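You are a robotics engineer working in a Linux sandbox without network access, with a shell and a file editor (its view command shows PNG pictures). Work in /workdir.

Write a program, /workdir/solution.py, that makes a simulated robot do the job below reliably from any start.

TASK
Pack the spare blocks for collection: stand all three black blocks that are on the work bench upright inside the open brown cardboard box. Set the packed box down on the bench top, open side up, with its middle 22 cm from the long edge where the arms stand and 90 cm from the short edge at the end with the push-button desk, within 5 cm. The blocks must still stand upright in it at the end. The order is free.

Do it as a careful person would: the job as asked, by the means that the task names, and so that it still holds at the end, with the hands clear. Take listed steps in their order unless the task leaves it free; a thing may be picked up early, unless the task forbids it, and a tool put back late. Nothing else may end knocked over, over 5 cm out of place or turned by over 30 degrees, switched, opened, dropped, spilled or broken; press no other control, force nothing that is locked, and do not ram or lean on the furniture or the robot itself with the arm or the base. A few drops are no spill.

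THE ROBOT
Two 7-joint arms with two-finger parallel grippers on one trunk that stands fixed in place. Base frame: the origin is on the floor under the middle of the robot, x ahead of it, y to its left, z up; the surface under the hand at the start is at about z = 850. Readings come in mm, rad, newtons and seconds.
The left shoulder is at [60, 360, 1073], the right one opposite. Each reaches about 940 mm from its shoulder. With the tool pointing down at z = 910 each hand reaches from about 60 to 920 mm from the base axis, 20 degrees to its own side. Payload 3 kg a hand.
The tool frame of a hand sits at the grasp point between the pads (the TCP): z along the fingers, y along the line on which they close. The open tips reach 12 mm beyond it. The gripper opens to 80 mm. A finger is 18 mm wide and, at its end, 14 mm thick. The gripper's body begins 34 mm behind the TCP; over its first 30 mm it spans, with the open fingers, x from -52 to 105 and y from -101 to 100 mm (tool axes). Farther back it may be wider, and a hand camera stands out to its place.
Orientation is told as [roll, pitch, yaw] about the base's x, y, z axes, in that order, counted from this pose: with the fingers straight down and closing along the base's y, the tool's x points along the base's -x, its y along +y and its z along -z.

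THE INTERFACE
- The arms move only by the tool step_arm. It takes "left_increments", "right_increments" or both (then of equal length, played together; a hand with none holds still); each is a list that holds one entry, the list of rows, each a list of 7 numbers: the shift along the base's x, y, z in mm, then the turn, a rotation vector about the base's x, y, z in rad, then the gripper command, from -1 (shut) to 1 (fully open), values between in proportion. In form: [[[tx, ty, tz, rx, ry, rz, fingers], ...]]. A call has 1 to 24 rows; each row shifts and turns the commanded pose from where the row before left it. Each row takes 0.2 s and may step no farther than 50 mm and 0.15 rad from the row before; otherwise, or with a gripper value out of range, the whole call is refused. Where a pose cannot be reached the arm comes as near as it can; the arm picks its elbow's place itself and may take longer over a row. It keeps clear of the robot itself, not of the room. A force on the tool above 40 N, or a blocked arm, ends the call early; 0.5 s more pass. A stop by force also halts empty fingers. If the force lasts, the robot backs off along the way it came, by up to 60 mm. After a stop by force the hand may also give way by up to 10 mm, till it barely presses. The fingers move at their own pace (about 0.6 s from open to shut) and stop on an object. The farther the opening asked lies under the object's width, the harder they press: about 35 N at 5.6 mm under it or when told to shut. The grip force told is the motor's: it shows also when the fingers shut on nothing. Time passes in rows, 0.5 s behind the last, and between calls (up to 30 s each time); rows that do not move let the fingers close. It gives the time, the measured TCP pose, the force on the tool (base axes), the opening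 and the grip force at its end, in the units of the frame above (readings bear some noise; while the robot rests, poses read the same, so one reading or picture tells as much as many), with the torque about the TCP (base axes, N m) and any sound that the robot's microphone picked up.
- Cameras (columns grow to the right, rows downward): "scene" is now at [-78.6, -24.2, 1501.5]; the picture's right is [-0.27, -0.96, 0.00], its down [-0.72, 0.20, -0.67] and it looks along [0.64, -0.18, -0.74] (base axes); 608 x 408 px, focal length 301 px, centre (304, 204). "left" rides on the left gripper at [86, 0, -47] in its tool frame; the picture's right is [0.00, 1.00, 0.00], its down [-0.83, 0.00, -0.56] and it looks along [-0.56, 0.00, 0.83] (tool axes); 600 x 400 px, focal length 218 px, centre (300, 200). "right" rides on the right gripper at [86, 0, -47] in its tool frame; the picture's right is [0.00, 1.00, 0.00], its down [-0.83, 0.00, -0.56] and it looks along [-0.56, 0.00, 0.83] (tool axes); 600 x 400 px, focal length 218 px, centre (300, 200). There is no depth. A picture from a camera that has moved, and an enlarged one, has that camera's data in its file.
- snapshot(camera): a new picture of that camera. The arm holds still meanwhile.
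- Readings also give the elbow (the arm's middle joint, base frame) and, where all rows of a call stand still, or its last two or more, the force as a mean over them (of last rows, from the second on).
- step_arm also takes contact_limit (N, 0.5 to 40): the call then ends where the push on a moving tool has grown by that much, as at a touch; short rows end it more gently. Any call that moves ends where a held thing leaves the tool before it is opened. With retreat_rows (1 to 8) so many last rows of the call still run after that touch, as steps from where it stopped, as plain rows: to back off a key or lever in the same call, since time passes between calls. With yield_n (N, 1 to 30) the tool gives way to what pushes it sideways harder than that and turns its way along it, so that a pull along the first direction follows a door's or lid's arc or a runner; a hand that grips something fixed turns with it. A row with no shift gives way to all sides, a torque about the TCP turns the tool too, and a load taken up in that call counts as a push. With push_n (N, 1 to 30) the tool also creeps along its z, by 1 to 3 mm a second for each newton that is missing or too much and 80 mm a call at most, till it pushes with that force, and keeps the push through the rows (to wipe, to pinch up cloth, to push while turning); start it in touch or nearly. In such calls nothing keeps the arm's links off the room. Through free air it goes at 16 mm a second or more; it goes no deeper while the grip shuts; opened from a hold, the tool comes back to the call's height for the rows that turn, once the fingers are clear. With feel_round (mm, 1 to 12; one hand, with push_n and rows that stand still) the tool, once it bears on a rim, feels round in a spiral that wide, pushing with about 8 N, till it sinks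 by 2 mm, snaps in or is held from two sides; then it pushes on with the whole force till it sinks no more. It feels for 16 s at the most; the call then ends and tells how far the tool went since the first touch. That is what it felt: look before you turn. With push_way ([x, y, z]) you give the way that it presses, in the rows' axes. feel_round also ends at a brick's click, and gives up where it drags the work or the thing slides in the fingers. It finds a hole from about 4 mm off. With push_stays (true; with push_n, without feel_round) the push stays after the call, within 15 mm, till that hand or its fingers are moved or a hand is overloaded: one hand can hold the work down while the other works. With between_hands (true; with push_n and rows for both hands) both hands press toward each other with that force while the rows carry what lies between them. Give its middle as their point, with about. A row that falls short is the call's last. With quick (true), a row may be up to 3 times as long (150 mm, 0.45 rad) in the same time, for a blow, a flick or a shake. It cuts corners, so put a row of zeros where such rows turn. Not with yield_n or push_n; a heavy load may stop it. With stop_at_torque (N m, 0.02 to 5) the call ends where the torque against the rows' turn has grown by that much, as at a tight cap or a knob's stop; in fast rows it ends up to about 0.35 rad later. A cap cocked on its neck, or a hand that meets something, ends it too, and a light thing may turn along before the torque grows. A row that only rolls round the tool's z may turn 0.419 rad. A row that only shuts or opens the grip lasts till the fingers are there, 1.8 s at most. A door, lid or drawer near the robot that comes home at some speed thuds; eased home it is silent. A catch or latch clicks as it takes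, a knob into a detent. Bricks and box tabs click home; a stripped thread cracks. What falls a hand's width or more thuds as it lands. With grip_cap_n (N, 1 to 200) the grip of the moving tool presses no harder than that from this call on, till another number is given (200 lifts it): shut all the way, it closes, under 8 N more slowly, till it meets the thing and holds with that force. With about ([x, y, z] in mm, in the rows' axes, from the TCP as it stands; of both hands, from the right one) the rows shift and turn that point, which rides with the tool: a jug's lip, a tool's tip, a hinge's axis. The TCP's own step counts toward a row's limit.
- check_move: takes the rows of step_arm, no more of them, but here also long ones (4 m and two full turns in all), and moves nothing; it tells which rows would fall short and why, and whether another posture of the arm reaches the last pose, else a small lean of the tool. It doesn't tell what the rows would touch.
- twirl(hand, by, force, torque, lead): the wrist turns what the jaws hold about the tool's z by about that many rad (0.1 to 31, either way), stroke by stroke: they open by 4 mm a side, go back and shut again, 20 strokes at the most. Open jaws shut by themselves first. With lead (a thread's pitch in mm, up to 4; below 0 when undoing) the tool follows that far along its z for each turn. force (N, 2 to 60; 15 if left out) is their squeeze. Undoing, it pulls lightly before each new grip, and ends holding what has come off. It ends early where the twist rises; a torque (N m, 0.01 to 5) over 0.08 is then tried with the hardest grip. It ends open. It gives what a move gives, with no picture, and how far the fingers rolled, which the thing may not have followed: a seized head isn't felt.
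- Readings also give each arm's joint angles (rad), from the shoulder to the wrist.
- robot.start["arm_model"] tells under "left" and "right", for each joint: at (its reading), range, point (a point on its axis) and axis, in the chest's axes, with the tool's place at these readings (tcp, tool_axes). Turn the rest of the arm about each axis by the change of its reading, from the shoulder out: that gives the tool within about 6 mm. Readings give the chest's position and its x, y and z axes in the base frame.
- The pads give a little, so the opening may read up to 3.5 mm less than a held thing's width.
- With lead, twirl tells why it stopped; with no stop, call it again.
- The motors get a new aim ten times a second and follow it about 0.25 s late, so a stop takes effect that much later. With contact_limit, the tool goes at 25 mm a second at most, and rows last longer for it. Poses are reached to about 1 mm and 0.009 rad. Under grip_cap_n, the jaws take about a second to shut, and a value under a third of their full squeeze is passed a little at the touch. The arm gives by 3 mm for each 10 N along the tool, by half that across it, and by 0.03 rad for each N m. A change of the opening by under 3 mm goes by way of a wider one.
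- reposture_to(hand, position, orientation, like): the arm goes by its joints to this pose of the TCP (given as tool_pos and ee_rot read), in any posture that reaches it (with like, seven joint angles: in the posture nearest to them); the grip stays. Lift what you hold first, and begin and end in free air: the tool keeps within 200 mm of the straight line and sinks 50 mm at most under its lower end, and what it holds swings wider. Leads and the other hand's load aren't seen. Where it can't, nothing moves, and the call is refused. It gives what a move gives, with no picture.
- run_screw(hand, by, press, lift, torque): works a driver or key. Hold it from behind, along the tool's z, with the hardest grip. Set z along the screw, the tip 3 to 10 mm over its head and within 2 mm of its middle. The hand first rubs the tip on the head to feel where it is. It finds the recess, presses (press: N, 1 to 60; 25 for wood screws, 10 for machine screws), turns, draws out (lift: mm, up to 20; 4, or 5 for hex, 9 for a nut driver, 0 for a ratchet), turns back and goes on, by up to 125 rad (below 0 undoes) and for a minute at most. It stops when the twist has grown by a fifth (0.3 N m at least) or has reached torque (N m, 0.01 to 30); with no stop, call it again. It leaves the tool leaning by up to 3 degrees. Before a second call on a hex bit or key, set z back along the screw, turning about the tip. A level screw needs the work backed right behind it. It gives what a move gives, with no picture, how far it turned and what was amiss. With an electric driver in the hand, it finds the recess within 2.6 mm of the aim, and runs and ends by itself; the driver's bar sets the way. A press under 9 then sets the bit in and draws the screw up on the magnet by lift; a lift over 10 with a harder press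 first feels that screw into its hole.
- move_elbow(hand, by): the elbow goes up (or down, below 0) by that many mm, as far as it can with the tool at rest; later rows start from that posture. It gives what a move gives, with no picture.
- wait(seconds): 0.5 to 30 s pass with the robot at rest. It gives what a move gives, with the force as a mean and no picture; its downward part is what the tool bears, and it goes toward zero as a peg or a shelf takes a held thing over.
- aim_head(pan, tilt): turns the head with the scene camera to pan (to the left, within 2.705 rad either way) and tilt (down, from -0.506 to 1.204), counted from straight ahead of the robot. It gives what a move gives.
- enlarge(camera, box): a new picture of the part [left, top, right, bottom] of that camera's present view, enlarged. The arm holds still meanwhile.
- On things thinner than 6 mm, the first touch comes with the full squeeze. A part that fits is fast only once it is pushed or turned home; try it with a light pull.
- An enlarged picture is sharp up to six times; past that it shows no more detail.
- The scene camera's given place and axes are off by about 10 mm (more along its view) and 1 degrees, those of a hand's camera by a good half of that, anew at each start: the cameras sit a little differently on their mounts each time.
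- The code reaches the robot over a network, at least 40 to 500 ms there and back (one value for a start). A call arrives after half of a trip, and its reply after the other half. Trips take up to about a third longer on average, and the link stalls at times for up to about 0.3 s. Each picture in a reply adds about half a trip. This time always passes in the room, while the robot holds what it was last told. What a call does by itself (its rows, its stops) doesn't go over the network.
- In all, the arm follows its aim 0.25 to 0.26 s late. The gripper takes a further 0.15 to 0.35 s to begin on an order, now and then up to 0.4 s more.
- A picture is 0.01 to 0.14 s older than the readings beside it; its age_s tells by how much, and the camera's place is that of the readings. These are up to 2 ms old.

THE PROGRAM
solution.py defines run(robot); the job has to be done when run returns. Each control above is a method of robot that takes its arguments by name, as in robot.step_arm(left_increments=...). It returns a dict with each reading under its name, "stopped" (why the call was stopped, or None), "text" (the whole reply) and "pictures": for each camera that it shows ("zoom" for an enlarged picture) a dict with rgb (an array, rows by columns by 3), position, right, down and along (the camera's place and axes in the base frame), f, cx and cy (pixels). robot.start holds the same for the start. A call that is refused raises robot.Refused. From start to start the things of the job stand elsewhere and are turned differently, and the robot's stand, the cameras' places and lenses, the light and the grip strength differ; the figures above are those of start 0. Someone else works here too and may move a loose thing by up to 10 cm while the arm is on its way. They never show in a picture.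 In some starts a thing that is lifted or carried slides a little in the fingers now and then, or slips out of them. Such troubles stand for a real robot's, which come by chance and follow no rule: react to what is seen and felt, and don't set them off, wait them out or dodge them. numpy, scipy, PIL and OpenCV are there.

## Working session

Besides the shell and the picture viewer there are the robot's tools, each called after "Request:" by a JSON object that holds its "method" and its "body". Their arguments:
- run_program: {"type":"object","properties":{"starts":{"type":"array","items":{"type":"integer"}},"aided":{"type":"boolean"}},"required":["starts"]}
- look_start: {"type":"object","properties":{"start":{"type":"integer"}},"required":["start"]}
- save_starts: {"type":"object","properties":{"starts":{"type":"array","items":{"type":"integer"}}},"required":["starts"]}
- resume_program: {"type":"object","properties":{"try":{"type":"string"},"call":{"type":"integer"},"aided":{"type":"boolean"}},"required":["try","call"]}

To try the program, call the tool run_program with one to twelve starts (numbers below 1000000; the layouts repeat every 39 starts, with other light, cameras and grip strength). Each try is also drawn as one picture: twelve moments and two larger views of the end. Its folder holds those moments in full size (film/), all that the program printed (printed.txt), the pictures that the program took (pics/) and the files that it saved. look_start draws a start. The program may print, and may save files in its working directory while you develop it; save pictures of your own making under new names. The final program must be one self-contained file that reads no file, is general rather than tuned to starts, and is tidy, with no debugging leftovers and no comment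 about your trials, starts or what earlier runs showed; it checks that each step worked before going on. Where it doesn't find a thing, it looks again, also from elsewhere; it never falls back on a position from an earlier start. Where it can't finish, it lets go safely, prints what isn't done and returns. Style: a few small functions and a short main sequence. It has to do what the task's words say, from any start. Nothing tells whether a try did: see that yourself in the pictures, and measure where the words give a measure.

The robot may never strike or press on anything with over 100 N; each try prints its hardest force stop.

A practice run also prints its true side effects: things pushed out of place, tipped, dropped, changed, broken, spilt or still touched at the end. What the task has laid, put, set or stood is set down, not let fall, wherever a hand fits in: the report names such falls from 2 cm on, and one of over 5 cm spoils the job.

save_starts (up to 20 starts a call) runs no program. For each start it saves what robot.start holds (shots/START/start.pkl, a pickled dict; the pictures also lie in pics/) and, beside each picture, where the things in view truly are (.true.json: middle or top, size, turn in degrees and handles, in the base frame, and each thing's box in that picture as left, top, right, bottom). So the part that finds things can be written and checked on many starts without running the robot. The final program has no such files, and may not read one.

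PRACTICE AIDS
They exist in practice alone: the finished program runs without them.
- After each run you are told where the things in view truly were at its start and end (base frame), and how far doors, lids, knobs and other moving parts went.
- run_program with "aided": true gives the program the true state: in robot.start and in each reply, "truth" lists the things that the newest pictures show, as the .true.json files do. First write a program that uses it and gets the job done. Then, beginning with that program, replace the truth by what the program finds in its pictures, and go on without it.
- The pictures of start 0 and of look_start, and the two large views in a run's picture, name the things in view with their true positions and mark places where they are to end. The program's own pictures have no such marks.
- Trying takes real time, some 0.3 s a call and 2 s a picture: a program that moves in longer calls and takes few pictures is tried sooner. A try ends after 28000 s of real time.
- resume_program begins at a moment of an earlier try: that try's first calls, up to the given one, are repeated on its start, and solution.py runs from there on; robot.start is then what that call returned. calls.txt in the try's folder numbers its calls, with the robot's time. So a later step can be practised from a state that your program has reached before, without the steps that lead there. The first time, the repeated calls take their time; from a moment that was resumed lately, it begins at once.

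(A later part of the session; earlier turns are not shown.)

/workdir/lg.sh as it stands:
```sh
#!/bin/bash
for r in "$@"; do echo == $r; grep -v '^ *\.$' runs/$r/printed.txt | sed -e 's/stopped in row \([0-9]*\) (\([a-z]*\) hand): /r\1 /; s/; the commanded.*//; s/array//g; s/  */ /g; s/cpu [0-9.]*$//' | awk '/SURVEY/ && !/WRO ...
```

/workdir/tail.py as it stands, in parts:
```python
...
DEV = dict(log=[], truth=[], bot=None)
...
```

View /workdir/v/f1075.png

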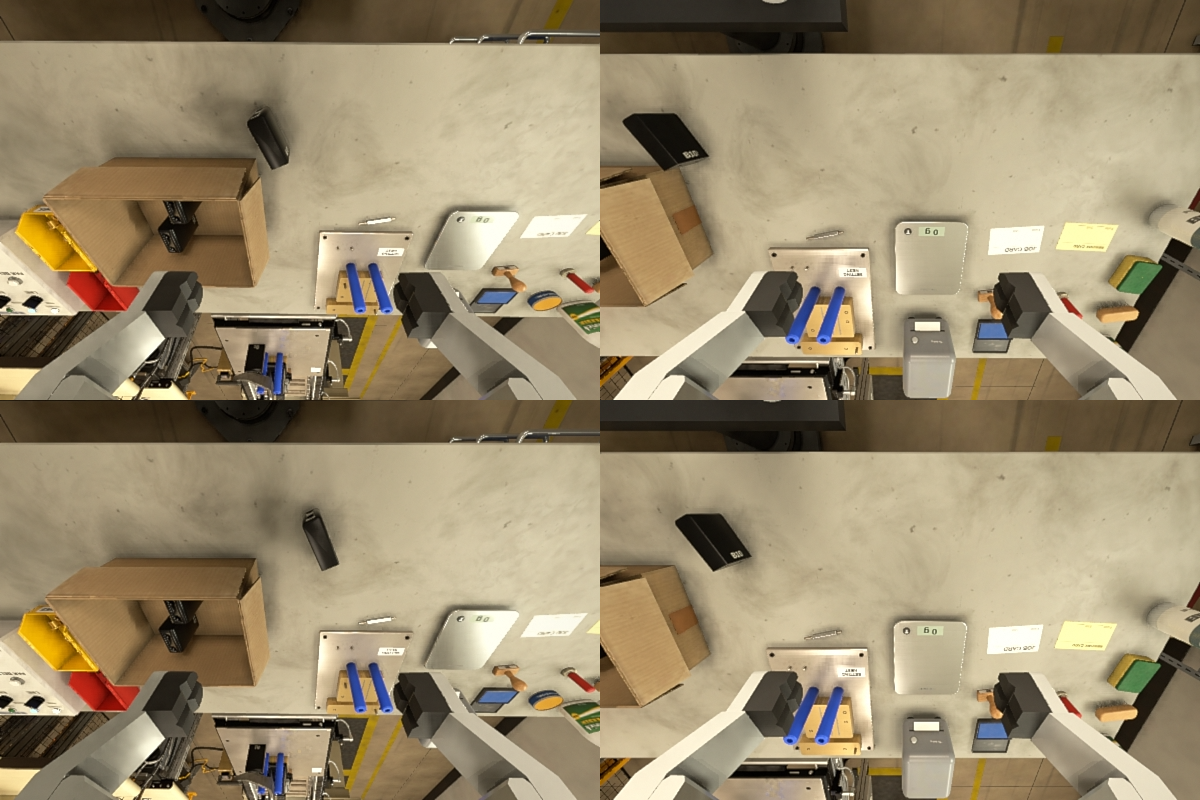

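```bash
cd /workdir && grep -n "^CASES\|^LIMIT\|^FORCE\|^PRESTOOD\|^DROPS" tail.py && cat core.py tail.py > solution.py && cat >> solution.py <<'E'
_run3 = run
class Spy:
    def __init__(s, r): s._r = r
    def __getattr__(s, n):
        f = getattr(s._r, n)
        if n not in ('step_arm', 'reposture_to'): return f
        def g(**k):
            r = f(**k); t = r['stopped'] or ''
            if t and 'as much as was asked' not in t: print(f"  SPY {r['time_s']:.0f}s", n, DEV.get('tag'), t[:140], r['left_tool_pos'], r['left_ee_rot'], r['left_force'])
            return r
        return g
def run(robot): _run3(Spy(robot))
E
```

```text
8:LIMIT = 28
71:DROPS, CHANCE, NEAR, FAR, BOXDROP, FLIP = 0, 0.7, 70, 170, 0, False
136:FORCE = None
154:PRESTOOD = False
164:CASES = []
```

Request:
{"method": "run_program", "body": {"starts": [1075], "aided": true}}

```text
start 1075: the program ran to its end; ended at 429 s after 261 calls; force stops 0; side effects: none; picture: runs/053_start1075/film.png
truly, at the start (base frame, mm): black block middle [497.0, 355.0, 898.0], turned 104.0 degrees; ship carton top [659.0, 53.0, 856.0], turned 177.0 degrees; black block middle [311.0, 91.0, 898.0], turned -102.0 degrees; black block middle [494.0, -159.0, 898.0], turned 58.0 degrees; open cardboard box middle [657.0, 56.0, 930.0], turned 177.0 degrees; work bench top [660.0, 200.0, 850.0], turned -90.0 degrees; plug gauge middle [613.0, 435.0, 856.0], turned -78.0 degrees; pivot bush middle [602.0, -342.0, 863.0], turned -90.0 degrees; pivot bush middle [598.0, -372.0, 863.0], turned -70.0 degrees; pivot bush middle [628.0, -358.0, 863.0], turned -50.0 degrees; parts bin middle [660.0, -370.0, 885.0], turned -90.0 degrees; pivot bush middle [627.0, -403.0, 864.0], turned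 -76.0 degrees; pivot bush middle [674.0, -389.0, 864.0], turned 34.0 degrees; parts scale tare button middle [594.0, 635.0, 869.0], slid to -0.0 (shut 0.0, open 2.0); line start button middle [675.0, -525.0, 943.0], slid to -0.0 (shut 0.0, open 4.0)
truly, at the end (base frame, mm): black block middle [507.0, 38.0, 904.0], turned -1.0 degrees; ship carton top [464.0, 4.0, 856.0], turned 90.0 degrees; black block middle [423.0, 7.0, 904.0], turned 180.0 degrees; black block middle [507.0, -28.0, 904.0], turned 0.0 degrees; open cardboard box middle [466.0, 6.0, 930.0], turned 90.0 degrees; pivot bush middle [602.0, -342.0, 863.0], turned -90.0 degrees; pivot bush middle [598.0, -372.0, 863.0], turned -70.0 degrees; pivot bush middle [628.0, -358.0, 863.0], turned -50.0 degrees; pivot bush middle [627.0, -403.0, 864.0], turned -76.0 degrees; parts bin middle [660.0, -370.0, 885.0], turned -90.0 degrees; pivot bush middle [672.0, -334.0, 864.0], turned -131.0 degrees; line start button middle [675.0, -525.0, 943.0], slid to -0.0 (shut 0.0, open 4.0); pivot bush middle [674.0, -389.0, 864.0], turned 34.0 degrees; far belt button middle [765.0, -525.0, 943.0], slid to -0.0 (shut 0.0, open 4.0)
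truly, parts that move: parts scale tare button slides from 0 (shut) to 2 (open) mm: -0 at the start, -0 to -0 on the way, -0 at the end; line start button slides from 0 (shut) to 4 (open) mm: -0 at the start, -0 to -0 on the way, -0 at the end; stop button slides from 0 (shut) to 4 (open) mm: -0 at the start, -0 to -0 on the way, -0 at the end; reset button slides from 0 (shut) to 4 (open) mm: -0 at the start, -0 to -0 on the way, -0 at the end; near belt button slides from 0 (shut) to 4 (open) mm: -0 at the start, -0 to -0 on the way, -0 at the end; far belt button slides from 0 (shut) to 4 (open) mm: -0 at the start, -0 to -0 on the way, -0 at the end; emergency stop button slides from 0 (shut) to 7 (open) mm: 0 at the start, 0 to 0 on the way, 0 at the end; air valve lever turns from 0 (shut) to 90 (open) degrees: 0 at the start, 0 to 0 on the way, 0 at the end
                                                                                                                                                                                                                                                                                                                                                                                                                                                                                                                                                                                                                                                                                                                                                                                                                                                                                                                                                                                                                                                                                                                                                                                                                                                                                                                                                                                                                                                                                                                                                                                  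                                                                                                                                                                                                                                                                                                                                                                                                                                                                                                                                                                                                                                                                                                                                                                                                                                                                                                                                                                                                                .
```

```bash
cd /workdir && cp final_v3.py solution.py && cmp core.py solution.py && echo restored && W=230 ./lg.sh $(ls runs | tail -1) | grep -v SURVEY
```

```text
restored
== 053_start1075
10s #8 CAL [([0.02, -0.35, -0.14], ([1.3, 5.4, 8.4])), ([0.47, 0.15, -0.61], ([0.7, 0.5, 3.5]))] [ 244. -896.] goal error [4. 4.]
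23s #13 MOVE <upright 496 -158 56> [right a0 h73 t0 p0.00] -> <upright 424 -331 0> lifts [20, 20, 20] lane 225 
 SPY 45s step_arm transfer r8 the held thing left the tool
Looking again: the load slipped.
45s #15 at [(([ 469.2, -259.4, 942. , -0. , -0. , 0.4]), 0.1)] r8 the held thing left the tool
64s #20 MOVE <upright 520 -209 238> [right a0 h73 t180 p0.00] -> <upright 424 -331 180> lifts [20, 20, 20] lane 225 
87s #22 LOWER True dz 21.6 width 35.7 [-0.5, -0.2, -0.1] r1 the force on the tool changed by as much as was asked
104s #27 MOVE <upright 312 92 79> [left a0 h73 t180 p0.00] -> <upright 424 474 180> lifts [20] lane 180 
148s #34 BOX <box 661 54 177> <box 560 4 90>
148s #34 HOLD {'right': (([ -0., 117.]), np.float64(3.09))} refused 0
190s #40 MOVE <upright 443 -332 179> [right a0 h73 t180 p0.00] -> <upright 604 -42 180 in> lifts [179] lane 360 
211s #43 SAG -7 [2]
238s #49 MOVE <upright 498 354 98> [left a0 h73 t0 p0.00] -> <upright 604 30 -0 in> lifts [14, 179] lane 180 
292s #59 MOVE <upright 425 473 2> [left a0 h73 t0 p0.00] -> <upright 516 -6 180 in> lifts [14, 180] lane 180 
318s #62 SAG 20 [19]
Looking again: the block has slid in the fingers.
318s #62 at [(([421. , 294.1, 942.4, -0. , 0. , -3.1]), 35.9)] 
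340s #67 MOVE <upright 419 294 3> [left a0 h73 t180 p0.00] -> <upright 516 -6 -0 in> lifts [180] lane 272 
393s #76 BOX <box 560 -6 90> <box 464 4 90>
393s #76 HOLD {'left': (([157., 0.]), np.float64(-0.0)), 'right': (([-157., -0.]), np.float64(-0.0))} refused 0
Done.
429s #83 END 
```

Request:
{"method": "run_program", "body": {"starts": [1082]}}

```text
start 1082: the program ran to its end; ended at 351 s after 239 calls; force stops 0; side effects: none; picture: runs/054_start1082/film.png
truly, at the start (base frame, mm): black block middle [513.0, 240.0, 898.0], turned 112.0 degrees; ship carton top [675.0, -130.0, 856.0], turned -111.0 degrees; black block middle [435.0, 62.0, 898.0], turned 78.0 degrees; black block middle [348.0, -111.0, 898.0], turned 165.0 degrees; open cardboard box middle [672.0, -131.0, 930.0], turned -111.0 degrees; work bench top [710.0, 150.0, 850.0], turned -90.0 degrees; pivot bush middle [652.0, -392.0, 863.0], turned -90.0 degrees; pivot bush middle [648.0, -422.0, 863.0], turned -70.0 degrees; pivot bush middle [678.0, -408.0, 863.0], turned -50.0 degrees; pivot bush middle [722.0, -384.0, 864.0], turned -131.0 degrees; parts bin middle [710.0, -420.0, 885.0], turned -90.0 degrees; pivot bush middle [677.0, -453.0, 864.0], turned -76.0 degrees; plug gauge middle [569.0, 385.0, 856.0], turned -78.0 degrees; pivot bush middle [724.0, -439.0, 864.0], turned 34.0 degrees; line start button middle [725.0, -575.0, 943.0], slid to -0.0 (shut 0.0, open 4.0); far belt button middle [815.0, -575.0, 943.0], slid to -0.0 (shut 0.0, open 4.0)
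truly, at the end (base frame, mm): black block middle [473.0, -47.0, 904.0], turned 0.0 degrees; ship carton top [513.0, -46.0, 856.0], turned -90.0 degrees; black block middle [561.0, -10.0, 904.0], turned 180.0 degrees; black block middle [555.0, -82.0, 904.0], turned 180.0 degrees; open cardboard box middle [511.0, -48.0, 930.0], turned -90.0 degrees; work bench top [710.0, 150.0, 850.0], turned -90.0 degrees; plug gauge middle [569.0, 385.0, 856.0], turned -78.0 degrees
truly, parts that move: line start button slides from 0 (shut) to 4 (open) mm: -0 at the start, -0 to -0 on the way, -0 at the end; far belt button slides from 0 (shut) to 4 (open) mm: -0 at the start, -0 to -0 on the way, -0 at the end; parts scale tare button slides from 0 (shut) to 2 (open) mm: -0 at the start, -0 to -0 on the way, -0 at the end; stop button slides from 0 (shut) to 4 (open) mm: -0 at the start, -0 to -0 on the way, -0 at the end; reset button slides from 0 (shut) to 4 (open) mm: -0 at the start, -0 to -0 on the way, -0 at the end; emergency stop button slides from 0 (shut) to 7 (open) mm: 0 at the start, 0 to 0 on the way, 0 at the end; top bench drawer slides from 0 (shut) to 420 (open) mm: 0 at the start, 0 to 0 on the way, 0 at the end
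Done.
```

```bash
cd /workdir && cmp solution.py runs/052_start1081/solution.py && echo "same file as the counted tries"; grep -c -E "pickle|truth|DEV|open\(" solution.py; tail -11 solution.py
```

```text
same file as the counted tries
0


def run(robot):
    bot, stood = Bot(robot), set()
    try:
        calibrate(bot)
        pack_and_deliver(bot, stood)
        print('Done.' if len(stood) == 3 else f'Not done: only {len(stood)} of the three blocks were found.')
    except (Lost, robot.Refused) as reason:
        bot.withdraw()
        print(f'Not done: the box is not delivered, with {len(stood)} of the three blocks packed ({reason}).')
```

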